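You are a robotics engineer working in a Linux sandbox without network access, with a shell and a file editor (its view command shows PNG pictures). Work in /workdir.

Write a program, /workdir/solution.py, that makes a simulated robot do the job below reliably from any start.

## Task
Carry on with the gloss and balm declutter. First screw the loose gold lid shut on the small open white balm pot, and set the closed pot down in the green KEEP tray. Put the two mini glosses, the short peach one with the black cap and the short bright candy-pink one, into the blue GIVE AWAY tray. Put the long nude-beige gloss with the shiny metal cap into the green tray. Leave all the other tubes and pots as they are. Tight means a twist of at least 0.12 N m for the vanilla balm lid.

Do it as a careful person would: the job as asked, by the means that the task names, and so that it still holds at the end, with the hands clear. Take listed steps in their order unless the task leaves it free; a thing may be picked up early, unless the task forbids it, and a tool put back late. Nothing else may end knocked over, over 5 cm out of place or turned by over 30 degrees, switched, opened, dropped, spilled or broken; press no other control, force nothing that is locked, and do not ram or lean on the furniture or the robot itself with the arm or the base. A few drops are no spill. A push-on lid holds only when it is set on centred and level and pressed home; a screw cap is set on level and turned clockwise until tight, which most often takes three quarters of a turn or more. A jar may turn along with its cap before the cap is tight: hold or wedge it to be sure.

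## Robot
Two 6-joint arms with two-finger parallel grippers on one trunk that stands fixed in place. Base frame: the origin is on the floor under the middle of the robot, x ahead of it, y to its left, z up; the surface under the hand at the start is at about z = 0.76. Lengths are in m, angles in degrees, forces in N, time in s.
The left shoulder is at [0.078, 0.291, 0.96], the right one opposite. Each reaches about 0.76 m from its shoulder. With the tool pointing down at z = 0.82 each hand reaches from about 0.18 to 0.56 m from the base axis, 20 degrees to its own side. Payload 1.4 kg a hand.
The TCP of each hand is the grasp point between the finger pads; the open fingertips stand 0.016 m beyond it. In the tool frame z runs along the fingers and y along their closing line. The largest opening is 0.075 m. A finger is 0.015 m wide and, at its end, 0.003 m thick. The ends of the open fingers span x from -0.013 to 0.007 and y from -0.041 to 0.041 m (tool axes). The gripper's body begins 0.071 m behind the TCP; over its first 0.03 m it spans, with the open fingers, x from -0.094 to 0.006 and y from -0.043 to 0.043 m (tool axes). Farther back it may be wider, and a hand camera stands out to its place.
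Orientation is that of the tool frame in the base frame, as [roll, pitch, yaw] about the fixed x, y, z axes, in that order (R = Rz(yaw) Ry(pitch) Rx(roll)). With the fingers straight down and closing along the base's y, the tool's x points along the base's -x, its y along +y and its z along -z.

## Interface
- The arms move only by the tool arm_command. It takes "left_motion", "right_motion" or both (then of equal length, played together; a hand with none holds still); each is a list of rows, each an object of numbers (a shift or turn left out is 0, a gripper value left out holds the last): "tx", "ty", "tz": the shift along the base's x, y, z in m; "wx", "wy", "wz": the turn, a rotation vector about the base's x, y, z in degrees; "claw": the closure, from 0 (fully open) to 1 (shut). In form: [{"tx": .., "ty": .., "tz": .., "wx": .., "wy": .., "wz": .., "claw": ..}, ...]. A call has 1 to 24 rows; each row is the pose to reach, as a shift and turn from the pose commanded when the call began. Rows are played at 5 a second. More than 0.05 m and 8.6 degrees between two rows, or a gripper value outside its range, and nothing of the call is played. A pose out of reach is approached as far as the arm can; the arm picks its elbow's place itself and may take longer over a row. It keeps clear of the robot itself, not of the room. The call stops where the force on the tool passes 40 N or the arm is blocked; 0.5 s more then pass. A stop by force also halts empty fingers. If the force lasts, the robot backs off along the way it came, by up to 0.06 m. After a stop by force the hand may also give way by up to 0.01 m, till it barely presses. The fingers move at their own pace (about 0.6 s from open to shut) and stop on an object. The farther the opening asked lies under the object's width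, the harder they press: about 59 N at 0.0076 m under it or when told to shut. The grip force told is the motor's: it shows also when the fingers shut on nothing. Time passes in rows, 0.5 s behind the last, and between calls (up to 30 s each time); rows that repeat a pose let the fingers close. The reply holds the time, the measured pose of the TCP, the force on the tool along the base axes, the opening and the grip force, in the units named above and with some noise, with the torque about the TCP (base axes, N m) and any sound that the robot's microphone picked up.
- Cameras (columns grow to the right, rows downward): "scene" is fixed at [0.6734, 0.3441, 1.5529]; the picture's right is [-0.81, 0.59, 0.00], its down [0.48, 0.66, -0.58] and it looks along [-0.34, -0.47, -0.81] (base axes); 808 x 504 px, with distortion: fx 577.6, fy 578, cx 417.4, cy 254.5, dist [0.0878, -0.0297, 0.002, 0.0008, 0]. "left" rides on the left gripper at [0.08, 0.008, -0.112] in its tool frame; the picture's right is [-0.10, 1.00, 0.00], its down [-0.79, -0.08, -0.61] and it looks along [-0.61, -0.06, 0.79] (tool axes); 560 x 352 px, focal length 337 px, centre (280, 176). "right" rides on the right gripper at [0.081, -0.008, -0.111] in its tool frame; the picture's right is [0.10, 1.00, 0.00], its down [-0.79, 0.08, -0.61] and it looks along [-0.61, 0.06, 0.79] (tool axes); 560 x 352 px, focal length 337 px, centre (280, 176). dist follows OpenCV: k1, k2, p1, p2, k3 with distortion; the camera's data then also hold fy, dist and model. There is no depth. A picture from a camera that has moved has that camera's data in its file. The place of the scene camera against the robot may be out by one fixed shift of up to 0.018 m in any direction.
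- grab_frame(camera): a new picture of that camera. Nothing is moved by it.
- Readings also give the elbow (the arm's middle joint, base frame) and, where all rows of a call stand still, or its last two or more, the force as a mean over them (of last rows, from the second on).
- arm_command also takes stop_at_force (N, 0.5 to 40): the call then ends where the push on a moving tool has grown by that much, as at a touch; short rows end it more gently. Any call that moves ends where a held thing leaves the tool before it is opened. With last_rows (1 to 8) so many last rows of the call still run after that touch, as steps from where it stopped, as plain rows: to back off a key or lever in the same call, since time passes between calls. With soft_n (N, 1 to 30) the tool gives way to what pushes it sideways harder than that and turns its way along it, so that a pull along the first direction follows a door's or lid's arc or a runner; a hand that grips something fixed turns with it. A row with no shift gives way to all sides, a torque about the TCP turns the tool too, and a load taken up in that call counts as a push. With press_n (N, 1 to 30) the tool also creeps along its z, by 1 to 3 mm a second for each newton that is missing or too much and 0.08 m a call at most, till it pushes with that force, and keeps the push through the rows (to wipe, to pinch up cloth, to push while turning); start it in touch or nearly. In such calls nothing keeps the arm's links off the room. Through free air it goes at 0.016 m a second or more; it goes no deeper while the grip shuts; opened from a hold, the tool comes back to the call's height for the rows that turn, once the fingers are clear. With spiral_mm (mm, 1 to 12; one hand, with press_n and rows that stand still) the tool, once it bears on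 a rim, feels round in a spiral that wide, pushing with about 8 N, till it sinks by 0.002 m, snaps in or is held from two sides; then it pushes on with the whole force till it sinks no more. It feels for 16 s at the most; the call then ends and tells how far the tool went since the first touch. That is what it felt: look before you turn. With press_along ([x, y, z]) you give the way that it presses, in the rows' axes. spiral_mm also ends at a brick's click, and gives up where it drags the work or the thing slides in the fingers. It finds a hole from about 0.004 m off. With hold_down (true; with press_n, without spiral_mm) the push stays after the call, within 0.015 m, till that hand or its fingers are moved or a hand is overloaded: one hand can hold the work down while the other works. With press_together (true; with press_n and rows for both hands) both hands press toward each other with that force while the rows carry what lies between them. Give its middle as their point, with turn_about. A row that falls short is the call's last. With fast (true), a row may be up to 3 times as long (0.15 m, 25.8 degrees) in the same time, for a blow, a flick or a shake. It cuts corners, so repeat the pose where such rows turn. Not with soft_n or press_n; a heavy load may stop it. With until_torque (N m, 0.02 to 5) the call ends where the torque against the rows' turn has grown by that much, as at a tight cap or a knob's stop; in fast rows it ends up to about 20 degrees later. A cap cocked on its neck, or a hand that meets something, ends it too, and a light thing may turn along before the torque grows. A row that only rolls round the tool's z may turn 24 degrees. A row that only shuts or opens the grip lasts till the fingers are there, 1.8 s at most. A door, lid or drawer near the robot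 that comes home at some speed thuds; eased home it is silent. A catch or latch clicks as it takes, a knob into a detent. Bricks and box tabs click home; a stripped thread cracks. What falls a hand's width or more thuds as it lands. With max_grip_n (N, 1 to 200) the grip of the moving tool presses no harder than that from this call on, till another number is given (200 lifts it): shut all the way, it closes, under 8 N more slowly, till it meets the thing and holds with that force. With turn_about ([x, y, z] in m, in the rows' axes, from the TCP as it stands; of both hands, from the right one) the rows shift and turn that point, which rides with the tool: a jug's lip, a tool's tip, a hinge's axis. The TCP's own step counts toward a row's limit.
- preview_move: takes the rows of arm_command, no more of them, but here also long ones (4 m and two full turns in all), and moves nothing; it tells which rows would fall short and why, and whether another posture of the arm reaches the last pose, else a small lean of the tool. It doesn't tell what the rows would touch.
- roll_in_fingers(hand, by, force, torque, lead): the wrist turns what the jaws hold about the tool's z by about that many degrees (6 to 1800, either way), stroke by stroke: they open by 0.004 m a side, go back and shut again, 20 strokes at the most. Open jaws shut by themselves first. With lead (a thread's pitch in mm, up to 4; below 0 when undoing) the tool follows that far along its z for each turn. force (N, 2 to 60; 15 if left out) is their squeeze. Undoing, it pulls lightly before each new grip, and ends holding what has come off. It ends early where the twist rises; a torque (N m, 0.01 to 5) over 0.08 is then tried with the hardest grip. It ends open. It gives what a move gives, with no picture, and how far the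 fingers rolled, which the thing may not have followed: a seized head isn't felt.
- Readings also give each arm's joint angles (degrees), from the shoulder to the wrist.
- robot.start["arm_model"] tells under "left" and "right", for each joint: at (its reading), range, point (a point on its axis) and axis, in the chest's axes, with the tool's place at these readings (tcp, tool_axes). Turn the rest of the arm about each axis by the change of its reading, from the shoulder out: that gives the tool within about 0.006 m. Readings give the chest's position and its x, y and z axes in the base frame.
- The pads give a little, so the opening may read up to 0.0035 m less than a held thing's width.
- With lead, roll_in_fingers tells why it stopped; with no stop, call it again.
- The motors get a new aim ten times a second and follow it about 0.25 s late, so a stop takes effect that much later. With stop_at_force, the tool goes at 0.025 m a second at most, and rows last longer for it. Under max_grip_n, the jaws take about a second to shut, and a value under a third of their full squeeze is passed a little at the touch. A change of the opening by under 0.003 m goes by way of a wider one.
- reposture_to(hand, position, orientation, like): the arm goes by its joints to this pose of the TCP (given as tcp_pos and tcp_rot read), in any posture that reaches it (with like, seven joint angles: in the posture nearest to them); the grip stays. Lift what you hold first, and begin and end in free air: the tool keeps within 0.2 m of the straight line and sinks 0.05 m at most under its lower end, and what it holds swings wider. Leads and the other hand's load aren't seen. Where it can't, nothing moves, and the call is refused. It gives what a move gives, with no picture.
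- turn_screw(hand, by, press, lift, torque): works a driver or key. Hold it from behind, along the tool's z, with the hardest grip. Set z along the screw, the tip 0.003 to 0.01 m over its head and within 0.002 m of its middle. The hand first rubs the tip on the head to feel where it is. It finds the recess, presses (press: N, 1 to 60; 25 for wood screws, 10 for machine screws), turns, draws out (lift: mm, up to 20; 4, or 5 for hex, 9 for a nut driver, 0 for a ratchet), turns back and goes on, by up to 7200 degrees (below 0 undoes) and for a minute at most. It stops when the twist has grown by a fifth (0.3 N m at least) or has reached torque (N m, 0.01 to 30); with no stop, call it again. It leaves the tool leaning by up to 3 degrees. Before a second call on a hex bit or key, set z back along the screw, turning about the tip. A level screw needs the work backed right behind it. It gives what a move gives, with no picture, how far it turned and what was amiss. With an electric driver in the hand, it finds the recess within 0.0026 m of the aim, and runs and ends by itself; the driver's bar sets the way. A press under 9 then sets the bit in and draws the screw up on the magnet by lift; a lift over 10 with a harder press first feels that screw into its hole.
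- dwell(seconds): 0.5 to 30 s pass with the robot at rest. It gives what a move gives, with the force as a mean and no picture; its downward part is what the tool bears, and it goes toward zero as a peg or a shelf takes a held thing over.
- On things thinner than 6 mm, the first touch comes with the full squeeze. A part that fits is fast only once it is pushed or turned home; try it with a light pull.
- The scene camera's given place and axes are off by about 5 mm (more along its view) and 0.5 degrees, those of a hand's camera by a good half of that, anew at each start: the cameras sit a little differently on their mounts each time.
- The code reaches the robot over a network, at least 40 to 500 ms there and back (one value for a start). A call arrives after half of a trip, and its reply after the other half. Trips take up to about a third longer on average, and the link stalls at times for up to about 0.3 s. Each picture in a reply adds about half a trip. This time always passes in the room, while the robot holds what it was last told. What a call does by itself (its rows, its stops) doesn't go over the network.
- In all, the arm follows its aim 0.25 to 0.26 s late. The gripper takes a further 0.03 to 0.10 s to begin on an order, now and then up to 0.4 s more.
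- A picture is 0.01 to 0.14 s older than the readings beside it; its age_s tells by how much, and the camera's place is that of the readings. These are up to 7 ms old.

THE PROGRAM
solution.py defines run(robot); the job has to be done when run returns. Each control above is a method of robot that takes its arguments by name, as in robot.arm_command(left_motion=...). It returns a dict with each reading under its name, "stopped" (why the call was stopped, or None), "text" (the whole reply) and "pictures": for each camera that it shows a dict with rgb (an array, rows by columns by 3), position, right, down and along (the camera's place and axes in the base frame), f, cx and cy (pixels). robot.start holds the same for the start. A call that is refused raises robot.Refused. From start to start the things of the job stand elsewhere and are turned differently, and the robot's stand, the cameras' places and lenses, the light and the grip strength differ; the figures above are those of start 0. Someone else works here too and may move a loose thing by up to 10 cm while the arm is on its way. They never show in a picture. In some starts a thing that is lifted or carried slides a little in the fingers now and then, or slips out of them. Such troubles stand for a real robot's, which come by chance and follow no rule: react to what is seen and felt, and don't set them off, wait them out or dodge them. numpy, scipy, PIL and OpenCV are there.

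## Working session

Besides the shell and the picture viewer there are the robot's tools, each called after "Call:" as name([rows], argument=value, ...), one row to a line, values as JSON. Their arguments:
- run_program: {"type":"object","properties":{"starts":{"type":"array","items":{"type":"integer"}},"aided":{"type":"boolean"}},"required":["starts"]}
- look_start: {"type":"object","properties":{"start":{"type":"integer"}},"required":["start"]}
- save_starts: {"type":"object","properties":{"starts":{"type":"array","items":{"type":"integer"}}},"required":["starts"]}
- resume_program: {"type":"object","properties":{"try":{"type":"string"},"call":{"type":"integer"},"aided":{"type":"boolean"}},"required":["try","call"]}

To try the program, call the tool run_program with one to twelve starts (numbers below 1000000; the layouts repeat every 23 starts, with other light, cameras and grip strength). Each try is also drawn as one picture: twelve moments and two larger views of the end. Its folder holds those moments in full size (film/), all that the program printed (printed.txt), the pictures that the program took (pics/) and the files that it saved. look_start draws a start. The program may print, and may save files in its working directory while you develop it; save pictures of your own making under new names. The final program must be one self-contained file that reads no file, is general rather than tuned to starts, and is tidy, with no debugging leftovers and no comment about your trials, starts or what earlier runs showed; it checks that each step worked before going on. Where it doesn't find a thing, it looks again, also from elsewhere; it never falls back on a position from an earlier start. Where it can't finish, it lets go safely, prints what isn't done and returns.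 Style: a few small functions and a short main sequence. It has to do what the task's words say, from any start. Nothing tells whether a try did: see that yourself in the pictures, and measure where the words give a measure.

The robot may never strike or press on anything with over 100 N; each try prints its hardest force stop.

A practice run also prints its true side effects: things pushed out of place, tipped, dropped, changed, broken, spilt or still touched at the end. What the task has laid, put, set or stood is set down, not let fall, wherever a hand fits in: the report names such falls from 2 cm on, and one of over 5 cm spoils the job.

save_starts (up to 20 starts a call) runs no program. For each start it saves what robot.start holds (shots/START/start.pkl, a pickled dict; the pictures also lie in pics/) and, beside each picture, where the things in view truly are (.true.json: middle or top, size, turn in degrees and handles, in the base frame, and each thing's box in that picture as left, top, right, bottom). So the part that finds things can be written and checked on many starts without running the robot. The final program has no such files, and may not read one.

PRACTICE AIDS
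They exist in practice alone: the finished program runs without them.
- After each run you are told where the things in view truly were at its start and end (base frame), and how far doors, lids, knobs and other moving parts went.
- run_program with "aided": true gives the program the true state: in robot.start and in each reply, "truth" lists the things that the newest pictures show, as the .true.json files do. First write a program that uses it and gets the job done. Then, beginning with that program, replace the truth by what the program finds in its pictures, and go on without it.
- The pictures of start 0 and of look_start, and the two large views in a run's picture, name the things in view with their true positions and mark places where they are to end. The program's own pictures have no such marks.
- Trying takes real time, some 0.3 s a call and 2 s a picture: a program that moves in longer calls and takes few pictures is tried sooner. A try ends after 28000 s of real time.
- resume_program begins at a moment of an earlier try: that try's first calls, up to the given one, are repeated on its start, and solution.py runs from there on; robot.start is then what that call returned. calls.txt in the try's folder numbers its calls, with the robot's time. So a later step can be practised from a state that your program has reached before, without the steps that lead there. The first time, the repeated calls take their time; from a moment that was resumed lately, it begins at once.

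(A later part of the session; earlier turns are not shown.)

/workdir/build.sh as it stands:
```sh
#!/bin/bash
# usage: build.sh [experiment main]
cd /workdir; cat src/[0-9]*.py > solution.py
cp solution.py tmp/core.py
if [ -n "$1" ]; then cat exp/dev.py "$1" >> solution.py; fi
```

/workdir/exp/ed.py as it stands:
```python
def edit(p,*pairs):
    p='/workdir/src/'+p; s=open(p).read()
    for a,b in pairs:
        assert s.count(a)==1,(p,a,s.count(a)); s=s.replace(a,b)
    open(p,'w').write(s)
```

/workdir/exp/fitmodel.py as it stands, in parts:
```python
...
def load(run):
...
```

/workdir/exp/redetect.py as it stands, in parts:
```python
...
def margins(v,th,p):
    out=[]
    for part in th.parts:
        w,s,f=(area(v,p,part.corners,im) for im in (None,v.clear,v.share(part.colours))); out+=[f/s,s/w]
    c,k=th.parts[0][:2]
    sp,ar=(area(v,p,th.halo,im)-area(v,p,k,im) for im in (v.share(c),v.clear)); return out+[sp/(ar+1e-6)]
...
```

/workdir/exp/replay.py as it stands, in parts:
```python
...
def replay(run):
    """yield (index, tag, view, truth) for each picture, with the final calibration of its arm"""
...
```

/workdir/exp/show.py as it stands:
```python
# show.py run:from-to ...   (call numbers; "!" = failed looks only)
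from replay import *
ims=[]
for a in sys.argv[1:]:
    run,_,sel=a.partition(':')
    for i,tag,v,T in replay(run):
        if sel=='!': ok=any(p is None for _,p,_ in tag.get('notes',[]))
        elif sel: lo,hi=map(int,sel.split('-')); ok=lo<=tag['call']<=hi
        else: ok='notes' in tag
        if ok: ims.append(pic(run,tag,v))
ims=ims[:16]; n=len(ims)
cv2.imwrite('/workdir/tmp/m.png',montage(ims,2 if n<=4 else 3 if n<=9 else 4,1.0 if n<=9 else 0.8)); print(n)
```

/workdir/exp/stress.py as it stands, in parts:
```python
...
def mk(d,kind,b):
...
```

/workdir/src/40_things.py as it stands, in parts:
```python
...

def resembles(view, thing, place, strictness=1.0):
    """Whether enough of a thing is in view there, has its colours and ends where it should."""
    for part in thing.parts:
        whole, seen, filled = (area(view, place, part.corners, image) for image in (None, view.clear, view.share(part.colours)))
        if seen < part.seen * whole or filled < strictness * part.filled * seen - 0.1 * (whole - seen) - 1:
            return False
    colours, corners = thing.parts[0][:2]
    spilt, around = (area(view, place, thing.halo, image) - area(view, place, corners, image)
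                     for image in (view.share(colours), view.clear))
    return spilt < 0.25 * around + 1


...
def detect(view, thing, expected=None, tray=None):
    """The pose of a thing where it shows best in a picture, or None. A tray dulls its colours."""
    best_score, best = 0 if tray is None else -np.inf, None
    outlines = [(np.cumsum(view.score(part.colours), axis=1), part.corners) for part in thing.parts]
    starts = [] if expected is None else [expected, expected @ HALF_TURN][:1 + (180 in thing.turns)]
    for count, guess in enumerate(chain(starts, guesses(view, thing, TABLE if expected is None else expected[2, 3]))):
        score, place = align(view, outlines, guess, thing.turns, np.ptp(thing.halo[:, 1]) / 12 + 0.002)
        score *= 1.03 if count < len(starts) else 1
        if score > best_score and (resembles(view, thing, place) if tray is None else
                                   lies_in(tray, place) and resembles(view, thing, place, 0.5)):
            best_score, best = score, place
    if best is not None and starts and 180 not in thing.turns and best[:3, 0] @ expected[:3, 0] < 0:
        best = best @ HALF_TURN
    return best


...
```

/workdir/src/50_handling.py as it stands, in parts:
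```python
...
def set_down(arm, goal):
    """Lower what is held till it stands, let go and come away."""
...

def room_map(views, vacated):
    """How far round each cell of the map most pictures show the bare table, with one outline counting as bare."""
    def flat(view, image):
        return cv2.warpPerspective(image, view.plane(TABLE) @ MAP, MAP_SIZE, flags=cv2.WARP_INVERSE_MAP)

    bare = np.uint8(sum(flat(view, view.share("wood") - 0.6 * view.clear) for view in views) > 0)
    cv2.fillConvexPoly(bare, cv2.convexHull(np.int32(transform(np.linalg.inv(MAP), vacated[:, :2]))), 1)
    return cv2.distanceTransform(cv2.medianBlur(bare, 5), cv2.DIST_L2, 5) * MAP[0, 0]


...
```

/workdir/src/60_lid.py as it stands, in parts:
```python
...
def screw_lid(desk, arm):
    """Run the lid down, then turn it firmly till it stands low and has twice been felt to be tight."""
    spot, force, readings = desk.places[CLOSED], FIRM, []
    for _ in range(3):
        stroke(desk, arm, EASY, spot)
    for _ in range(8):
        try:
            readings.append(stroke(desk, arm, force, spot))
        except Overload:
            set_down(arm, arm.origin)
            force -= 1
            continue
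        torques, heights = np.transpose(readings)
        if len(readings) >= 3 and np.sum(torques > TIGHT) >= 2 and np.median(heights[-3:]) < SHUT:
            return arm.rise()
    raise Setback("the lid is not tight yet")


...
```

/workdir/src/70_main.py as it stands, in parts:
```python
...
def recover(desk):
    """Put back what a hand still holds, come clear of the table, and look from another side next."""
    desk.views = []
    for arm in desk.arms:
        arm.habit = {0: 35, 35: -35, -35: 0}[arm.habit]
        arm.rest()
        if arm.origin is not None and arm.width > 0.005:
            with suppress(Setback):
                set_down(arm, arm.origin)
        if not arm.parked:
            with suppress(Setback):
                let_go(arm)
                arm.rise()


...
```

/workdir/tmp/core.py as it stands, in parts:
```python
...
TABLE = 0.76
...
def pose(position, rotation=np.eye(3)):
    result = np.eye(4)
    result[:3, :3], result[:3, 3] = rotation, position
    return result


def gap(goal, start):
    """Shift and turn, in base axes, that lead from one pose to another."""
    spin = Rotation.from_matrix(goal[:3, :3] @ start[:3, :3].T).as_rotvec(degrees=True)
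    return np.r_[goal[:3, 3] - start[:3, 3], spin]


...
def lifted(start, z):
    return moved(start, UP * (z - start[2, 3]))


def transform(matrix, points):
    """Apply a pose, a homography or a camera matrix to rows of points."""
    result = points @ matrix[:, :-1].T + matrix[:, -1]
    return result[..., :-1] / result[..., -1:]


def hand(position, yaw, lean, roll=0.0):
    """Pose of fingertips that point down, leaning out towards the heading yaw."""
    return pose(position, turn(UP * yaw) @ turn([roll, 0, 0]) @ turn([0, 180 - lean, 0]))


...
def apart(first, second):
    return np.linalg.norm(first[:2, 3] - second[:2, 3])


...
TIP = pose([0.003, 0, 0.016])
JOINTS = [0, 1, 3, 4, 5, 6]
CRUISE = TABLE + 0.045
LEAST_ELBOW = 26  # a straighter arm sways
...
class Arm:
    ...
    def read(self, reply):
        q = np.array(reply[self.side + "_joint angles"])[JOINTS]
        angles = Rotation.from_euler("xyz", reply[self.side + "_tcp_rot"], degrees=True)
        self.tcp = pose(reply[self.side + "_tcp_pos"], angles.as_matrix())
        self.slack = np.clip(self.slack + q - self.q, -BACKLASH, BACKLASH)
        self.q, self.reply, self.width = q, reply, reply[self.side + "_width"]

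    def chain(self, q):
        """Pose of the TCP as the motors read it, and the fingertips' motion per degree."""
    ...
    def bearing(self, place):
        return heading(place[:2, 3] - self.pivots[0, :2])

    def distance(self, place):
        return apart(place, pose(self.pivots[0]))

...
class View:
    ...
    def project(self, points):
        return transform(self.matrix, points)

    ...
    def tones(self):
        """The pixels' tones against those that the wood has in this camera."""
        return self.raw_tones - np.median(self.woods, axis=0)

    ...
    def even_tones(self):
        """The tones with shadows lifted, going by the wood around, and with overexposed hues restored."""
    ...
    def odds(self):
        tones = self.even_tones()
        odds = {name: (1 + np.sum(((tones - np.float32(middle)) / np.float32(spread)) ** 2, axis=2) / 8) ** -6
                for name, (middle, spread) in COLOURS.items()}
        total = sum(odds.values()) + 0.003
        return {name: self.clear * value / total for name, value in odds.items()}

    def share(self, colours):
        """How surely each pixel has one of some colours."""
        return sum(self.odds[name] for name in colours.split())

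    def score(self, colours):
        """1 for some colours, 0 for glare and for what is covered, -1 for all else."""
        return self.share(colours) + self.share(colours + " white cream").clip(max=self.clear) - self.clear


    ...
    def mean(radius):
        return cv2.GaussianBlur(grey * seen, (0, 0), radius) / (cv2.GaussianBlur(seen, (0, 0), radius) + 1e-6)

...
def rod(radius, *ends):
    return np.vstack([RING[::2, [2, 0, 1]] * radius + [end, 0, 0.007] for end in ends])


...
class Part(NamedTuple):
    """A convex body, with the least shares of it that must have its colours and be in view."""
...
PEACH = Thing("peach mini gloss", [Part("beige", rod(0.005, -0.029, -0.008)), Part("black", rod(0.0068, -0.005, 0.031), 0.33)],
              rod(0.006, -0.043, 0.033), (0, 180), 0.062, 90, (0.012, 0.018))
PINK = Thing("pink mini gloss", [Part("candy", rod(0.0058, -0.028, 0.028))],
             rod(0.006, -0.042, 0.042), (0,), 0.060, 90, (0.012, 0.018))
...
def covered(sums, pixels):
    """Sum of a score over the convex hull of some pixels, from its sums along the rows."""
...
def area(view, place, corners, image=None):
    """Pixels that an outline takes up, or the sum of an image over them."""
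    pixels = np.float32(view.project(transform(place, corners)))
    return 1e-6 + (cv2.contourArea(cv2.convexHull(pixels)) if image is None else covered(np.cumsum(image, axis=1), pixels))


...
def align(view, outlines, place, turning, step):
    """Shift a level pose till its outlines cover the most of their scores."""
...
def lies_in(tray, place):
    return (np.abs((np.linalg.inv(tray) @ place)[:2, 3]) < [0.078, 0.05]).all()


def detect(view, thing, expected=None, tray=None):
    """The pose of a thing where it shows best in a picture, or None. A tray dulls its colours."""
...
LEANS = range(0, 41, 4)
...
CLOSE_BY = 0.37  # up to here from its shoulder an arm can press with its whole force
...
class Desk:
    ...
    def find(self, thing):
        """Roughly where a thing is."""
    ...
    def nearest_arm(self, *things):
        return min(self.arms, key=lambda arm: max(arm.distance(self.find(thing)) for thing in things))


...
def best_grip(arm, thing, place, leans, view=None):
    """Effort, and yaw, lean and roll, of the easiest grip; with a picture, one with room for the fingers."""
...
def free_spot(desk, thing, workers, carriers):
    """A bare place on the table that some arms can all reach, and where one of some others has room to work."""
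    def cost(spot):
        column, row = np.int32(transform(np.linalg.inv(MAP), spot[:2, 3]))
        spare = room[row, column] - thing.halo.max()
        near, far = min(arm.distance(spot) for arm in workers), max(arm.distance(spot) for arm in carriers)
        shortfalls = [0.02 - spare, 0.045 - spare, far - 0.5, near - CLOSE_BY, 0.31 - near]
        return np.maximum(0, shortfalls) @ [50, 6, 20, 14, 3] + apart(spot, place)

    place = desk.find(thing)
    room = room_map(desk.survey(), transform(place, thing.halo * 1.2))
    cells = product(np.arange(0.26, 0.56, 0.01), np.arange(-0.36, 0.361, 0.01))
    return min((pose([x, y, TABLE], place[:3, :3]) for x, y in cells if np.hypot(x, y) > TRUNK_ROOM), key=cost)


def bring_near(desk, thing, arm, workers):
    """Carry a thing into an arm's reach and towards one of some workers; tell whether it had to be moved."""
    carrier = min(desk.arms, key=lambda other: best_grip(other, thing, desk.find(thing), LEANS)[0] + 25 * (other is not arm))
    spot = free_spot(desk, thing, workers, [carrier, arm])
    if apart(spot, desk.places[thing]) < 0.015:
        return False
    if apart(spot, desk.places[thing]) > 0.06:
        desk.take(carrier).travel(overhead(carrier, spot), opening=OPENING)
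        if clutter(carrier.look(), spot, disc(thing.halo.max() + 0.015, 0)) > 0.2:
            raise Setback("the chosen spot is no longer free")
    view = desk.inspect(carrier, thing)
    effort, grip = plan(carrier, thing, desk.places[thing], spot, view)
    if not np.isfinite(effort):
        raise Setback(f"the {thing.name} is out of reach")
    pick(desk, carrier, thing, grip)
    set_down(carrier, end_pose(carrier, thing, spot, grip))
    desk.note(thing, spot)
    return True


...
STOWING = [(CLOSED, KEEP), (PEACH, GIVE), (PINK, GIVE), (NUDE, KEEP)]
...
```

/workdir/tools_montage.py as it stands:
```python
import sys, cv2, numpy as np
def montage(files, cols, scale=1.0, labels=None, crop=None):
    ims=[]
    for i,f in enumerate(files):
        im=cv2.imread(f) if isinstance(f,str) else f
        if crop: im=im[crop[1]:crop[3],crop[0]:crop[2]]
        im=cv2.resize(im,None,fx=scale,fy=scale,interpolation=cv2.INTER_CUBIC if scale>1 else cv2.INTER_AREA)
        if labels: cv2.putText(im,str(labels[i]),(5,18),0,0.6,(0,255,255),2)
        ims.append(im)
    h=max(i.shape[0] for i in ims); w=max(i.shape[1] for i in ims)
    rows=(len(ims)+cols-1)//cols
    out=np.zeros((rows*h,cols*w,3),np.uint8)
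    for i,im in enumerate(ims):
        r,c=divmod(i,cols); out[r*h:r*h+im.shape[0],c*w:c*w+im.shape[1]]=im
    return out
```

Call:
run_program(starts=[77,78,80], aided=true)

```text
start 77: the program ran to its end; ended at 1789 s after 994 calls; force stops 0; side effects: none; picture: runs/043_start77/film.png
truly, at the start (base frame, m): vanilla balm pot middle [0.475, 0.1, 0.768], turned 133.0 degrees; keep tray top [0.382, -0.086, 0.764], turned 108.0 degrees; peach mini lip gloss middle [0.59, 0.213, 0.767], turned -39.0 degrees; give away tray middle [0.297, 0.181, 0.774], turned 19.0 degrees; pink mini lip gloss middle [0.601, 0.204, 0.766], turned -39.0 degrees; nude lip gloss middle [0.529, -0.115, 0.767], turned -174.0 degrees; keep tray middle [0.382, -0.086, 0.774], turned 108.0 degrees; vanilla balm lid middle [0.52, 0.01, 0.764], turned -90.0 degrees; nude lip gloss wand middle [0.531, -0.134, 0.767], turned -174.0 degrees; peach mini lip gloss wand middle [0.6, 0.225, 0.767], turned -39.0 degrees; dusty rose lip gloss middle [0.619, 0.203, 0.767], turned -40.0 degrees; pink mini lip gloss wand middle [0.609, 0.213, 0.766], turned -39.0 degrees; plum lip gloss middle [0.627, 0.189, 0.767], turned -40.0 degrees; pearl lip oil middle [0.636, 0.158, 0.769], turned -40.0 degrees; slim lilac lip gloss middle [0.641, 0.186, 0.765], turned -41.0 degrees; slim cherry lipstick middle [0.62, 0.004, 0.766], turned -22.0 degrees
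truly, at the end (base frame, m): vanilla balm pot middle [0.337, -0.002, 0.772], turned -108.0 degrees; keep tray top [0.367, -0.034, 0.764], turned 108.0 degrees; peach mini lip gloss middle [0.283, 0.159, 0.771], turned -73.0 degrees; give away tray middle [0.297, 0.181, 0.774], turned 19.0 degrees; pink mini lip gloss middle [0.291, 0.202, 0.77], turned 109.0 degrees; nude lip gloss middle [0.402, -0.05, 0.781], turned 2.0 degrees; keep tray middle [0.367, -0.034, 0.774], turned 108.0 degrees; pink mini lip gloss wand middle [0.303, 0.206, 0.77], turned 109.0 degrees; peach mini lip gloss wand middle [0.299, 0.164, 0.771], turned -73.0 degrees; glass of water middle [0.5, -0.5, 0.806], turned -90.0 degrees; makeup brush middle [0.56, -0.39, 0.776], turned -10.0 degrees; nude lip gloss wand middle [0.409, -0.067, 0.785], turned 2.0 degrees; swatch tile middle [0.58, 0.505, 0.763], turned -87.0 degrees; vanilla balm lid middle [0.337, -0.002, 0.779], turned -64.0 degrees
Trying again: slip
Trying again: slip
Trying again: the closed pot is not to be seen
Trying again: slip
Trying again: the fingers do not get round the closed pot
Trying again: the closed pot is not to be seen
Trying again: slip
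Trying again: slip
Trying again: slip
[66 open l 0] <drop 10/13> [86 !] [153 open l 0] [182 lid l 20] <drop 5/18> [205 !] [276 !] [340 open l 0] [368 lid l 0] w37.9 w37.8 r317 r65 r172 r279 T0.23 r316 T0.29 r317 T0.30 [507 closed l 0] <drop 9/15> [528 !] [596 closed l 0] [616 !] [629 !] [697 closed l 0] [737 peach l 20] <drop 18/20> [754 !] [823 pink l 24] <drop 14/21> [843 !] [912 pink l 0] [947 nude r 0] <drop 7/11> [970 !] r316

start 78: the program ran to its end; ended at 2360 s after 1423 calls; force stops 0; side effects: balm vanilla tipped; picture: runs/043_start78/film.png
truly, at the start (base frame, m): vanilla balm pot middle [0.459, -0.09, 0.768], turned -155.0 degrees; keep tray top [0.287, -0.12, 0.764], turned 89.0 degrees; peach mini lip gloss middle [0.59, 0.063, 0.767], turned -39.0 degrees; give away tray middle [0.323, 0.101, 0.774], turned -89.0 degrees; pink mini lip gloss middle [0.601, 0.053, 0.766], turned -39.0 degrees; nude lip gloss middle [0.529, -0.265, 0.767], turned -174.0 degrees; keep tray middle [0.287, -0.12, 0.774], turned 89.0 degrees; vanilla balm lid middle [0.52, -0.14, 0.764], turned -90.0 degrees; nude lip gloss wand middle [0.531, -0.284, 0.767], turned -174.0 degrees; slim cherry lipstick middle [0.62, -0.146, 0.766], turned -22.0 degrees; clear lip gloss middle [0.604, -0.252, 0.767], turned 176.0 degrees; coral lip gloss wand middle [0.618, -0.264, 0.767], turned -4.0 degrees; clear lip gloss wand middle [0.603, -0.271, 0.767], turned 176.0 degrees; slim cherry lipstick cap middle [0.638, -0.101, 0.766], turned -22.0 degrees; coral lip gloss middle [0.617, -0.282, 0.767], turned -4.0 degrees; pearl lip oil middle [0.636, 0.008, 0.769], turned -40.0 degrees
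truly, at the end (base frame, m): vanilla balm pot middle [0.412, -0.142, 0.771], turned -92.0 degrees; keep tray top [0.287, -0.12, 0.764], turned 89.0 degrees; peach mini lip gloss middle [0.34, 0.075, 0.771], turned -1.0 degrees; give away tray middle [0.323, 0.101, 0.774], turned -89.0 degrees; pink mini lip gloss middle [0.304, 0.104, 0.77], turned 0.0 degrees; nude lip gloss middle [0.307, -0.148, 0.771], turned -2.0 degrees; keep tray middle [0.287, -0.12, 0.774], turned 89.0 degrees; pink mini lip gloss wand middle [0.304, 0.116, 0.77], turned 0.0 degrees; nude lip gloss wand middle [0.308, -0.129, 0.771], turned -2.0 degrees; vanilla balm lid middle [0.412, -0.142, 0.764], turned 145.0 degrees; peach mini lip gloss wand middle [0.341, 0.091, 0.771], turned -1.0 degrees; swatch tile middle [0.58, 0.355, 0.763], turned -87.0 degrees; glass of water middle [0.5, -0.65, 0.806], turned -90.0 degrees; makeup brush middle [0.56, -0.54, 0.776], turned -10.0 degrees; clear lip gloss wand middle [0.603, -0.271, 0.767], turned 176.0 degrees; coral lip gloss middle [0.617, -0.282, 0.767], turned -4.0 degrees
Trying again: slip
Trying again: slip
Trying again: the open pot is not to be seen
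Trying again: slip
Trying again: the closed pot is not to be seen
Trying again: the closed pot is not to be seen
Trying again: the closed pot is not to be seen
Trying again: the closed pot is not to be seen
Trying again: the closed pot is not to be seen
Trying again: the closed pot is not to be seen
Trying again: the closed pot is not to be seen
Trying again: slip
Trying again: slip
Trying again: slip
Not done: the closed pot is not in the green tray.
[65 open r 0] <drop 6/12> [87 !] [156 open r 0] [184 lid r 0] <drop 5/17> [210 !] [276 !] [341 open r 0] [369 lid r 0] w37.5 w37.5 r237 r344 r92 r199 T0.34 r236 T0.35 r237 T0.32 [511 closed r 0] <drop 4/9> [531 !] [597 !] [662 !] [727 !] [791 !] [856 !] [922 !] [990 !] [1056 peach l 32] <drop 2/13> [1074 !] [1143 peach l 28] [1176 pink l 32] <drop 8/19> [1197 !] [1263 pink l 8] [1294 nude r 0] <drop 5/16> [1312 !] [1382 nude r 0] r123

start 80: the program ran to its end; ended at 1902 s after 937 calls; force stops 0; side effects: none; picture: runs/043_start80/film.png
truly, at the start (base frame, m): vanilla balm pot middle [0.51, 0.09, 0.768], turned -22.0 degrees; keep tray top [0.33, -0.218, 0.764], turned 171.0 degrees; peach mini lip gloss middle [0.59, 0.163, 0.767], turned -39.0 degrees; give away tray middle [0.327, 0.087, 0.774], turned 158.0 degrees; pink mini lip gloss middle [0.601, 0.153, 0.766], turned -39.0 degrees; nude lip gloss middle [0.529, -0.165, 0.767], turned -174.0 degrees; keep tray middle [0.33, -0.218, 0.774], turned 171.0 degrees; vanilla balm lid middle [0.52, -0.04, 0.764], turned -90.0 degrees; nude lip gloss wand middle [0.531, -0.184, 0.767], turned -174.0 degrees; clear lip gloss middle [0.604, -0.152, 0.767], turned 176.0 degrees; clear lip gloss wand middle [0.603, -0.171, 0.767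], turned 176.0 degrees; coral lip gloss wand middle [0.619, -0.164, 0.767], turned -4.0 degrees; coral lip gloss middle [0.617, -0.182, 0.767], turned -4.0 degrees; swatch tile middle [0.58, 0.455, 0.763], turned -87.0 degrees; slim cherry lipstick middle [0.62, -0.046, 0.766], turned -22.0 degrees; slim cherry lipstick cap middle [0.638, -0.001, 0.766], turned -22.0 degrees
truly, at the end (base frame, m): vanilla balm pot middle [0.366, -0.205, 0.772], turned -11.0 degrees; keep tray top [0.33, -0.215, 0.764], turned 172.0 degrees; peach mini lip gloss middle [0.355, 0.094, 0.771], turned 66.0 degrees; give away tray middle [0.327, 0.087, 0.774], turned 158.0 degrees; pink mini lip gloss middle [0.299, 0.082, 0.77], turned -113.0 degrees; nude lip gloss middle [0.344, -0.239, 0.771], turned 82.0 degrees; keep tray middle [0.33, -0.215, 0.774], turned 172.0 degrees; nude lip gloss wand middle [0.325, -0.236, 0.771], turned 82.0 degrees; vanilla balm lid middle [0.366, -0.205, 0.779], turned 8.0 degrees; glass of water middle [0.5, -0.55, 0.806], turned -90.0 degrees; peach mini lip gloss wand middle [0.341, 0.101, 0.771], turned 66.0 degrees; pink mini lip gloss wand middle [0.31, 0.077, 0.77], turned -113.0 degrees; makeup brush middle [0.56, -0.44, 0.776], turned -10.0 degrees; swatch tile middle [0.58, 0.455, 0.763], turned -87.0 degrees
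Trying again: slip
Trying again: slip
Trying again: slip
Trying again: slip
Trying again: slip
Trying again: slip
[64 open l 12] <drop 11/12> [86 !] [149 open r 0] [176 lid r 16] <drop 6/17> [199 !] [267 open r 0] [292 lid r 0] w37.4 w37.4 r340 r88 r196 r304 T0.24 r340 T0.34 r341 T0.28 [421 closed r 0] <drop 4/11> [444 !] [511 closed r 0] [550 peach l 28] <drop 4/20> [572 !] [641 peach l 20] [673 pink l 32] <drop 12/17> [695 !] [762 pink l 4] [798 nude r 0] <drop 4/19> [828 !] [896 nude r 0] r341
```

```bash
cd /workdir && ./build.sh && cd exp && cat > intray3.py <<'EOF'
from stress import *
def work(a):
    f,kind=a; out=[]; last={}; picked=set()
    for run,call,name,b,p,d,T in pickle.load(open(f,'rb')):
        if name.endswith('tray') and p is not None:
            if d['load'] is not None: picked.add(last['thing']); continue
            v=mk(d,kind,b); tray=lifted(p,TABLE)
            for th,tr in STOWING:
                if tr.name!=name: continue
                q=detect(v,th,None,tray); out.append((run,call,th.name,th.name in picked,q is not None,None if q is None else margins(v,th,q)[0]))
        elif not name.endswith('tray'): last['thing']=name
    return out
for kind in sys.argv[1:]:
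    with Pool(2) as P: R=sum(P.map(work,[(f,kind) for f in sorted(glob.glob('/workdir/tmp/looks/*.pkl'))],1),[])
    for th,_ in STOWING:
        L=[r for r in R if r[2]==th.name]; yes=[r for r in L if r[3]]; no=[r for r in L if not r[3]]
        print(kind,th.name,'in: %d/%d found, min fill %.2f'%(sum(r[4] for r in yes),len(yes),min(r[5] for r in yes if r[4])),[(r[0][-5:],r[1]) for r in yes if not r[4]][:5],'| not in: %d/%d found'%(sum(r[4] for r in no),len(no)),[(r[0][-5:],r[1],round(r[5],2)) for r in no if r[4]][:6],flush=True)
EOF
OMP_NUM_THREADS=1 timeout 560 python3 intray3.py g1 g1.2
```

```text
g1 closed pot in: 155/155 found, min fill 0.77 [] | not in: 0/33 found []
g1 peach mini gloss in: 155/156 found, min fill 0.49 [('art27', 772)] | not in: 0/31 found []
g1 pink mini gloss in: 90/93 found, min fill 0.57 [('art27', 821), ('art27', 870), ('art27', 873)] | not in: 0/94 found []
g1 nude gloss in: 93/93 found, min fill 0.48 [] | not in: 0/95 found []
g1.2 closed pot in: 155/155 found, min fill 0.76 [] | not in: 0/33 found []
g1.2 peach mini gloss in: 154/156 found, min fill 0.34 [('art27', 772), ('art27', 821)] | not in: 0/31 found []
g1.2 pink mini gloss in: 90/93 found, min fill 0.36 [('art27', 821), ('art27', 870), ('art27', 873)] | not in: 0/94 found []
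g1.2 nude gloss in: 93/93 found, min fill 0.34 [] | not in: 0/95 found []
```

```bash
cd /workdir/exp && python3 show.py 039_start27:772-772 039_start27:821-821 039_start27:870-873
```

```text
4
```

View /workdir/tmp/m.png

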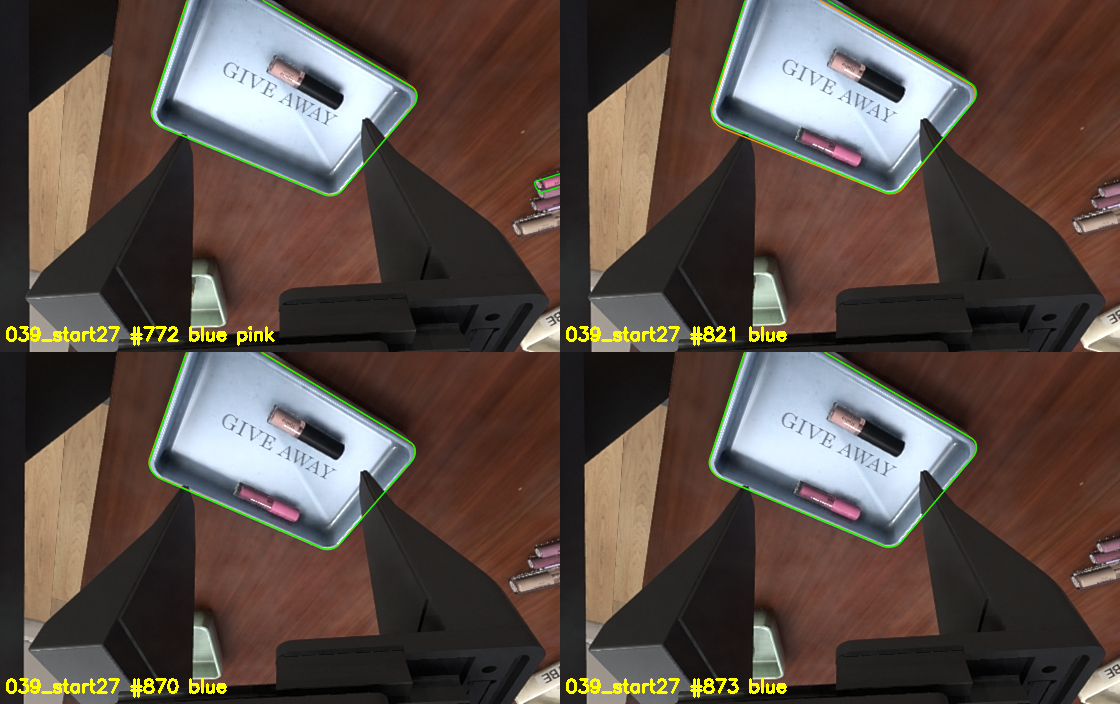

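```bash
cd /workdir/exp && cat > t27.py <<'EOF'
from redetect import *
known={}
for i,tag,v,T in replay('039_start27'):
    notes=tag.get('notes',[])
    if tag['call'] in (772,821,870,873):
        tray=lifted(notes[0][1],TABLE)
        for th in (PEACH,PINK):
            e=known.get(th.name); e=None if e is None else lifted(e,TABLE+0.004)
            q=detect(v,th,e,tray)
            outl=[(np.cumsum(v.score(part.colours),axis=1),part.corners) for part in th.parts]
            t=T[{'p':'peach mini lip gloss','i':'pink mini lip gloss'}['p' if th is PEACH else 'i']]
            s,r=align(v,outl,pose([*t['centre'][:2],TABLE+0.004],e[:3,:3]),th.turns,0.004)
            print(tag['call'],th.name,None if q is None else np.array(margins(v,th,q)),'| from truth',np.array(margins(v,th,r)),(np.linalg.inv(tray)@r)[:2,3]*1000,(np.linalg.inv(tray)@e)[:2,3]*1000,{k:round(area(v,r,th.parts[0].corners,o)/area(v,r,th.parts[0].corners),2) for k,o in v.odds.items() if area(v,r,th.parts[0].corners,o)>0.08*area(v,r,th.parts[0].corners)})
    for n,p,b in notes:
        if p is not None: known[n]=p
EOF
python3 t27.py 2>&1 | sed 's/np.float64//g'
```

```text
772 peach mini gloss None | from truth [0.71 1.   0.15 1.   0.02] [-12.02 -17.22] [-12.59 -16.83] {'white': (0.23), 'beige': (0.71)}
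Traceback (most recent call last):
  File "/workdir/exp/t27.py", line 12, in <module>
    s,r=align(v,outl,pose([*t['centre'][:2],TABLE+0.004],e[:3,:3]),th.turns,0.004)
                                                         ~^^^^^^^
TypeError: 'NoneType' object is not subscriptable
```

```bash
cd /workdir/exp && cat > t27.py <<'EOF'
from redetect import *
known={}
for i,tag,v,T in replay('039_start27'):
    notes=tag.get('notes',[])
    if tag['call'] in (772,821,870):
        tray=lifted(notes[0][1],TABLE)
        for th in (PEACH,PINK):
            e=known.get(th.name)
            if e is None or not lies_in(tray,e): continue
            e=lifted(e,TABLE+0.004); q=detect(v,th,e,tray)
            outl=[(np.cumsum(v.score(part.colours),axis=1),part.corners) for part in th.parts]
            t=T['peach mini lip gloss' if th is PEACH else 'pink mini lip gloss']
            s,r=align(v,outl,pose([*t['centre'][:2],TABLE+0.004],e[:3,:3]),th.turns,0.004)
            k=th.parts[-1].corners; m=np.zeros(v.rgb.shape[:2],np.uint8); cv2.fillConvexPoly(m,cv2.convexHull(np.int32(v.project(transform(r,k)))),1)
            print(tag['call'],th.name,None if q is None else np.array(margins(v,th,q)),'| from truth',np.array(margins(v,th,r)),(np.linalg.inv(tray)@r)[:2,3]*1000,(np.linalg.inv(tray)@e)[:2,3]*1000)
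            print('     ',{c:round(float(o[m>0].mean()),2) for c,o in v.odds.items() if o[m>0].mean()>0.05},np.median(v.tones[m>0],axis=0),np.median(v.even_tones()[m>0],axis=0),np.median(v.rgb[m>0],axis=0))
    for n,p,b in notes:
        if p is not None: known[n]=p
EOF
python3 t27.py
```

```text
772 peach mini gloss None | from truth [0.71 1.   0.15 1.   0.02] [-12.02 -17.22] [-12.59 -16.83]
      {'black': 0.15, 'blue': 0.69} [-0.55 -0.33 -0.28] [-0.55 -0.33 -0.28] [35. 37. 42.]
821 peach mini gloss [0.67 1.   0.19 1.   0.02] | from truth [0.67 1.   0.19 1.   0.02] [-11.64 -20.  ] [-12.44 -16.11]
      {'black': 0.18, 'blue': 0.68} [-0.55 -0.32 -0.3 ] [-0.55 -0.32 -0.3 ] [35.5 37.  41. ]
821 pink mini gloss [0.68 1.   0.02] | from truth [0.68 1.   0.02] [-16.89  48.35] [-12.26 -16.26]
      {'candy': 0.65, 'mauve': 0.21} [ 0.   -0.47  0.67] [ 0.   -0.47  0.67] [153.  92. 118.]
870 peach mini gloss [0.66 1.   0.19 1.   0.02] | from truth [0.66 1.   0.19 1.   0.02] [-11.81 -20.41] [-12.43 -16.19]
      {'black': 0.18, 'blue': 0.65} [-0.55 -0.33 -0.38] [-0.55 -0.33 -0.38] [31. 33. 37.]
870 pink mini gloss [0.69 1.   0.02] | from truth [0.69 1.   0.02] [-16.47  48.65] [-12.25 -16.33]
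      {'candy': 0.64, 'mauve': 0.23} [ 0.01 -0.47  0.6 ] [ 0.01 -0.47  0.6 ] [144.  85. 110.]
```

```bash
cd /workdir/exp && python3 - <<'EOF'
from ed import edit
edit('40_things.py',('''def resembles(view, thing, place, strictness=1.0):
    """Whether enough of a thing is in view there, has its colours and ends where it should."""
    for part in thing.parts:
''','''def resembles(view, thing, place, strictnesses=(1, 1)):
    """Whether enough of a thing is in view there, has its colours and ends where it should."""
    for part, strictness in zip(thing.parts, strictnesses):
'''),('resembles(view, thing, place, 0.5))','resembles(view, thing, place, (0.5, 0)))'))
EOF
cd .. && ./build.sh && cd exp && python3 t27.py | grep -v '^  ' | cut -c1-70; OMP_NUM_THREADS=1 timeout 500 python3 intray3.py g1 g1.2
```

```text
772 peach mini gloss [0.71 1.   0.15 1.   0.02] | from truth [0.71 1. 
821 peach mini gloss [0.67 1.   0.19 1.   0.02] | from truth [0.67 1. 
821 pink mini gloss [0.68 1.   0.02] | from truth [0.68 1.   0.02] [-1
870 peach mini gloss [0.66 1.   0.19 1.   0.02] | from truth [0.66 1. 
870 pink mini gloss [0.69 1.   0.02] | from truth [0.69 1.   0.02] [-1
g1 closed pot in: 155/155 found, min fill 0.77 [] | not in: 0/33 found []
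g1 peach mini gloss in: 156/156 found, min fill 0.49 [] | not in: 0/31 found []
g1 pink mini gloss in: 90/93 found, min fill 0.57 [('art27', 821), ('art27', 870), ('art27', 873)] | not in: 0/94 found []
g1 nude gloss in: 93/93 found, min fill 0.48 [] | not in: 0/95 found []
g1.2 closed pot in: 155/155 found, min fill 0.76 [] | not in: 0/33 found []
g1.2 peach mini gloss in: 156/156 found, min fill 0.29 [] | not in: 0/31 found []
g1.2 pink mini gloss in: 90/93 found, min fill 0.36 [('art27', 821), ('art27', 870), ('art27', 873)] | not in: 0/94 found []
g1.2 nude gloss in: 93/93 found, min fill 0.34 [] | not in: 0/95 found []
```

```bash
cd /workdir/exp && python3 - <<'EOF'
from ed import edit
edit('50_handling.py',('''def room_map(views, vacated):''','''def put_back(arm):
    """Stand what a hand still holds where it was taken up."""
    if arm.origin is not None and arm.width > 0.005:
        set_down(arm, arm.origin)


def room_map(views, vacated):'''))
edit('60_lid.py',('''            set_down(arm, arm.origin)
''','''            put_back(arm)
'''))
edit('70_main.py',('''        if arm.origin is not None and arm.width > 0.005:
            with suppress(Setback):
                set_down(arm, arm.origin)
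''','''        with suppress(Setback):
            put_back(arm)
'''))
EOF
cd .. && ./build.sh && wc -l solution.py && awk 'length>120{print FILENAME": "FNR": "length": "$0}' src/*.py; python3 -m pyflakes solution.py 2>&1 | head; grep -n -i -E 'print|open\(|pickle|truth|trial|start [0-9]' solution.py
```

```text
1092 solution.py
src/10_arm.py: 106: 121:         rows = [dict(zip(["tx", "ty", "tz", "wx", "wy", "wz"], gap(self.chain(aim)[0], start).tolist())) for aim in aims]
src/20_view.py: 3: 127: FINGER = np.array([[x, y, z] for z, xs, ys in [(0.017, (-0.005, 0.007), (0, 0.0045)), (-0.06, (-0.06, 0.008), (-0.001, 0.026))]
src/20_view.py: 33: 125:         self.woods.append(np.median(self.raw_tones[(self.raw_tones[..., 0] > 0.3) & (self.raw_tones[..., 2] < 4.9)], axis=0))
src/30_calib.py: 91: 121:         rays = np.dstack([matches[:, :4].reshape(-1, 2, 2), np.ones((len(matches), 2))]) @ np.linalg.inv(views[0].lens).T
src/40_things.py: 47: 127: PEACH = Thing("peach mini gloss", [Part("beige", rod(0.005, -0.029, -0.008)), Part("black", rod(0.0068, -0.005, 0.031), 0.33)],
src/40_things.py: 74: 123:     return 1e-6 + (cv2.contourArea(cv2.convexHull(pixels)) if image is None else covered(np.cumsum(image, axis=1), pixels))
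src/40_things.py: 99: 128:         whole, seen, filled = (area(view, place, part.corners, image) for image in (None, view.clear, view.share(part.colours)))
src/50_handling.py: 71: 128:     return min((hand(place[:3, 3], arm.bearing(place) + arm.habit, lean) @ pose([0.04, 0, -0.13]) for lean in range(-8, 33, 8)),
src/50_handling.py: 197: 125:     carrier = min(desk.arms, key=lambda other: best_grip(other, thing, desk.find(thing), LEANS)[0] + 25 * (other is not arm))
src/60_lid.py: 113: 123:         if not bring_near(desk, pot, arm, desk.arms) or desk.nearest_arm(pot).distance(desk.places[pot]) < CLOSE_BY + 0.02:
python3.13: No module named pyflakes
1077:            print("Trying again:", setback)
1085:        print("Not done: the lid is not tight on the balm pot.")
1090:            print(f"Not done: the {thing.name} is not in the {tray.name}.")
```

```bash
cd /workdir/exp && python3 - <<'EOF'
from ed import edit
edit('10_arm.py',('''        rows = [dict(zip(["tx", "ty", "tz", "wx", "wy", "wz"], gap(self.chain(aim)[0], start).tolist())) for aim in aims]
''','''        rows = [dict(zip(ROW_KEYS, gap(self.chain(aim)[0], start).tolist())) for aim in aims]
'''),('''JOINTS = [0, 1, 3, 4, 5, 6]
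''','''JOINTS = [0, 1, 3, 4, 5, 6]  # the third of the seven readings never changes
ROW_KEYS = ["tx", "ty", "tz", "wx", "wy", "wz"]
'''))
edit('20_view.py',('''FINGER = np.array([[x, y, z] for z, xs, ys in [(0.017, (-0.005, 0.007), (0, 0.0045)), (-0.06, (-0.06, 0.008), (-0.001, 0.026))]
                   for x in xs for y in ys])
''','''FINGER = np.array([*product((-0.005, 0.007), (0, 0.0045), [0.017]), *product((-0.06, 0.008), (-0.001, 0.026), [-0.06])])
'''),('''        self.woods.append(np.median(self.raw_tones[(self.raw_tones[..., 0] > 0.3) & (self.raw_tones[..., 2] < 4.9)], axis=0))
''','''        brown = (self.raw_tones[..., 0] > 0.3) & (self.raw_tones[..., 2] < 4.9)
        self.woods.append(np.median(self.raw_tones[brown], axis=0))
'''))
edit('30_calib.py',('''        rays = np.dstack([matches[:, :4].reshape(-1, 2, 2), np.ones((len(matches), 2))]) @ np.linalg.inv(views[0].lens).T
        weights = matches[:, 4:].reshape(-1, 2, 2)
''','''        pixels, weights = matches[:, :4].reshape(-1, 2, 2), matches[:, 4:].reshape(-1, 2, 2)
        rays = np.dstack([pixels, np.ones((len(matches), 2))]) @ np.linalg.inv(views[0].lens).T
'''))
edit('40_things.py',('''[Part("beige", rod(0.005, -0.029, -0.008)), Part("black", rod(0.0068, -0.005, 0.031), 0.33)],
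''','''[Part("beige", rod(0.005, -0.029, -0.008)),
                                   Part("black", rod(0.0068, -0.005, 0.031), 0.33)],
'''),('''    return 1e-6 + (cv2.contourArea(cv2.convexHull(pixels)) if image is None else covered(np.cumsum(image, axis=1), pixels))
''','''    if image is None:
        return 1e-6 + cv2.contourArea(cv2.convexHull(pixels))
    return 1e-6 + covered(np.cumsum(image, axis=1), pixels)
'''),('''        whole, seen, filled = (area(view, place, part.corners, image) for image in (None, view.clear, view.share(part.colours)))
''','''        whole, seen, filled = (area(view, place, part.corners, image)
                               for image in (None, view.clear, view.share(part.colours)))
'''))
edit('50_handling.py',('''    return min((hand(place[:3, 3], arm.bearing(place) + arm.habit, lean) @ pose([0.04, 0, -0.13]) for lean in range(-8, 33, 8)),
               key=arm.effort)
''','''    """The easiest pose from which an arm's camera sees a place and its surroundings."""
    poses = [hand(place[:3, 3], arm.bearing(place) + arm.habit, lean) for lean in range(-8, 33, 8)]
    return min((near @ pose([0.04, 0, -0.13]) for near in poses), key=arm.effort)
'''),('''    carrier = min(desk.arms, key=lambda other: best_grip(other, thing, desk.find(thing), LEANS)[0] + 25 * (other is not arm))
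''','''    place = desk.find(thing)
    carrier = min(desk.arms, key=lambda other: best_grip(other, thing, place, LEANS)[0] + 25 * (other is not arm))
'''),('''    if apart(spot, desk.places[thing]) < 0.015:
        return False
    if apart(spot, desk.places[thing]) > 0.06:
''','''    if apart(spot, place) < 0.015:
        return False
    if apart(spot, place) > 0.06:
'''))
edit('60_lid.py',('''        if not bring_near(desk, pot, arm, desk.arms) or desk.nearest_arm(pot).distance(desk.places[pot]) < CLOSE_BY + 0.02:
''','''        carried = bring_near(desk, pot, arm, desk.arms)
        if not carried or desk.nearest_arm(pot).distance(desk.places[pot]) < CLOSE_BY + 0.02:
'''))
EOF
cd .. && cp tmp/core.py tmp/core_old.py && ./build.sh && awk 'length>120{print FILENAME": "FNR": "length}' src/*.py; cd tmp && python3 - <<'EOF'
import ast,re,numpy as np,core,core_old
src=open('core.py').read(); t=ast.parse(src)
names=[n.name for n in ast.walk(t) if isinstance(n,(ast.FunctionDef,ast.ClassDef))]+[x.id for n in t.body if isinstance(n,ast.Assign) for g in n.targets for x in ast.walk(g) if isinstance(x,ast.Name)]+[a.asname or a.name for n in t.body if isinstance(n,(ast.Import,ast.ImportFrom)) for a in n.names]
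print('unused',[n for n in names if len(re.findall(r'\b%s\b'%n,src))<2])
print(np.allclose(core.FINGER,core_old.FINGER))
print(sorted(((n.end_lineno-n.lineno+1,n.name) for n in ast.walk(t) if isinstance(n,ast.FunctionDef)),reverse=True)[:8])
EOF
python3 - <<'EOF'
import pickle
L=pickle.load(open('/workdir/runs/042_start100/log.pkl','rb'))
print({r[s+'_joint angles'][2] for n,k,r in L for s in('left','right') if s+'_joint angles' in r})
EOF
cd /workdir && ./build.sh exp/full.py
```

```text
unused []
True
[(27, 'calibrate'), (22, 'lay_lid'), (19, 'twist'), (19, 'settle'), (19, 'match_grain'), (19, 'bring_near'), (18, 'stow'), (17, 'move')]
{0.0}
```

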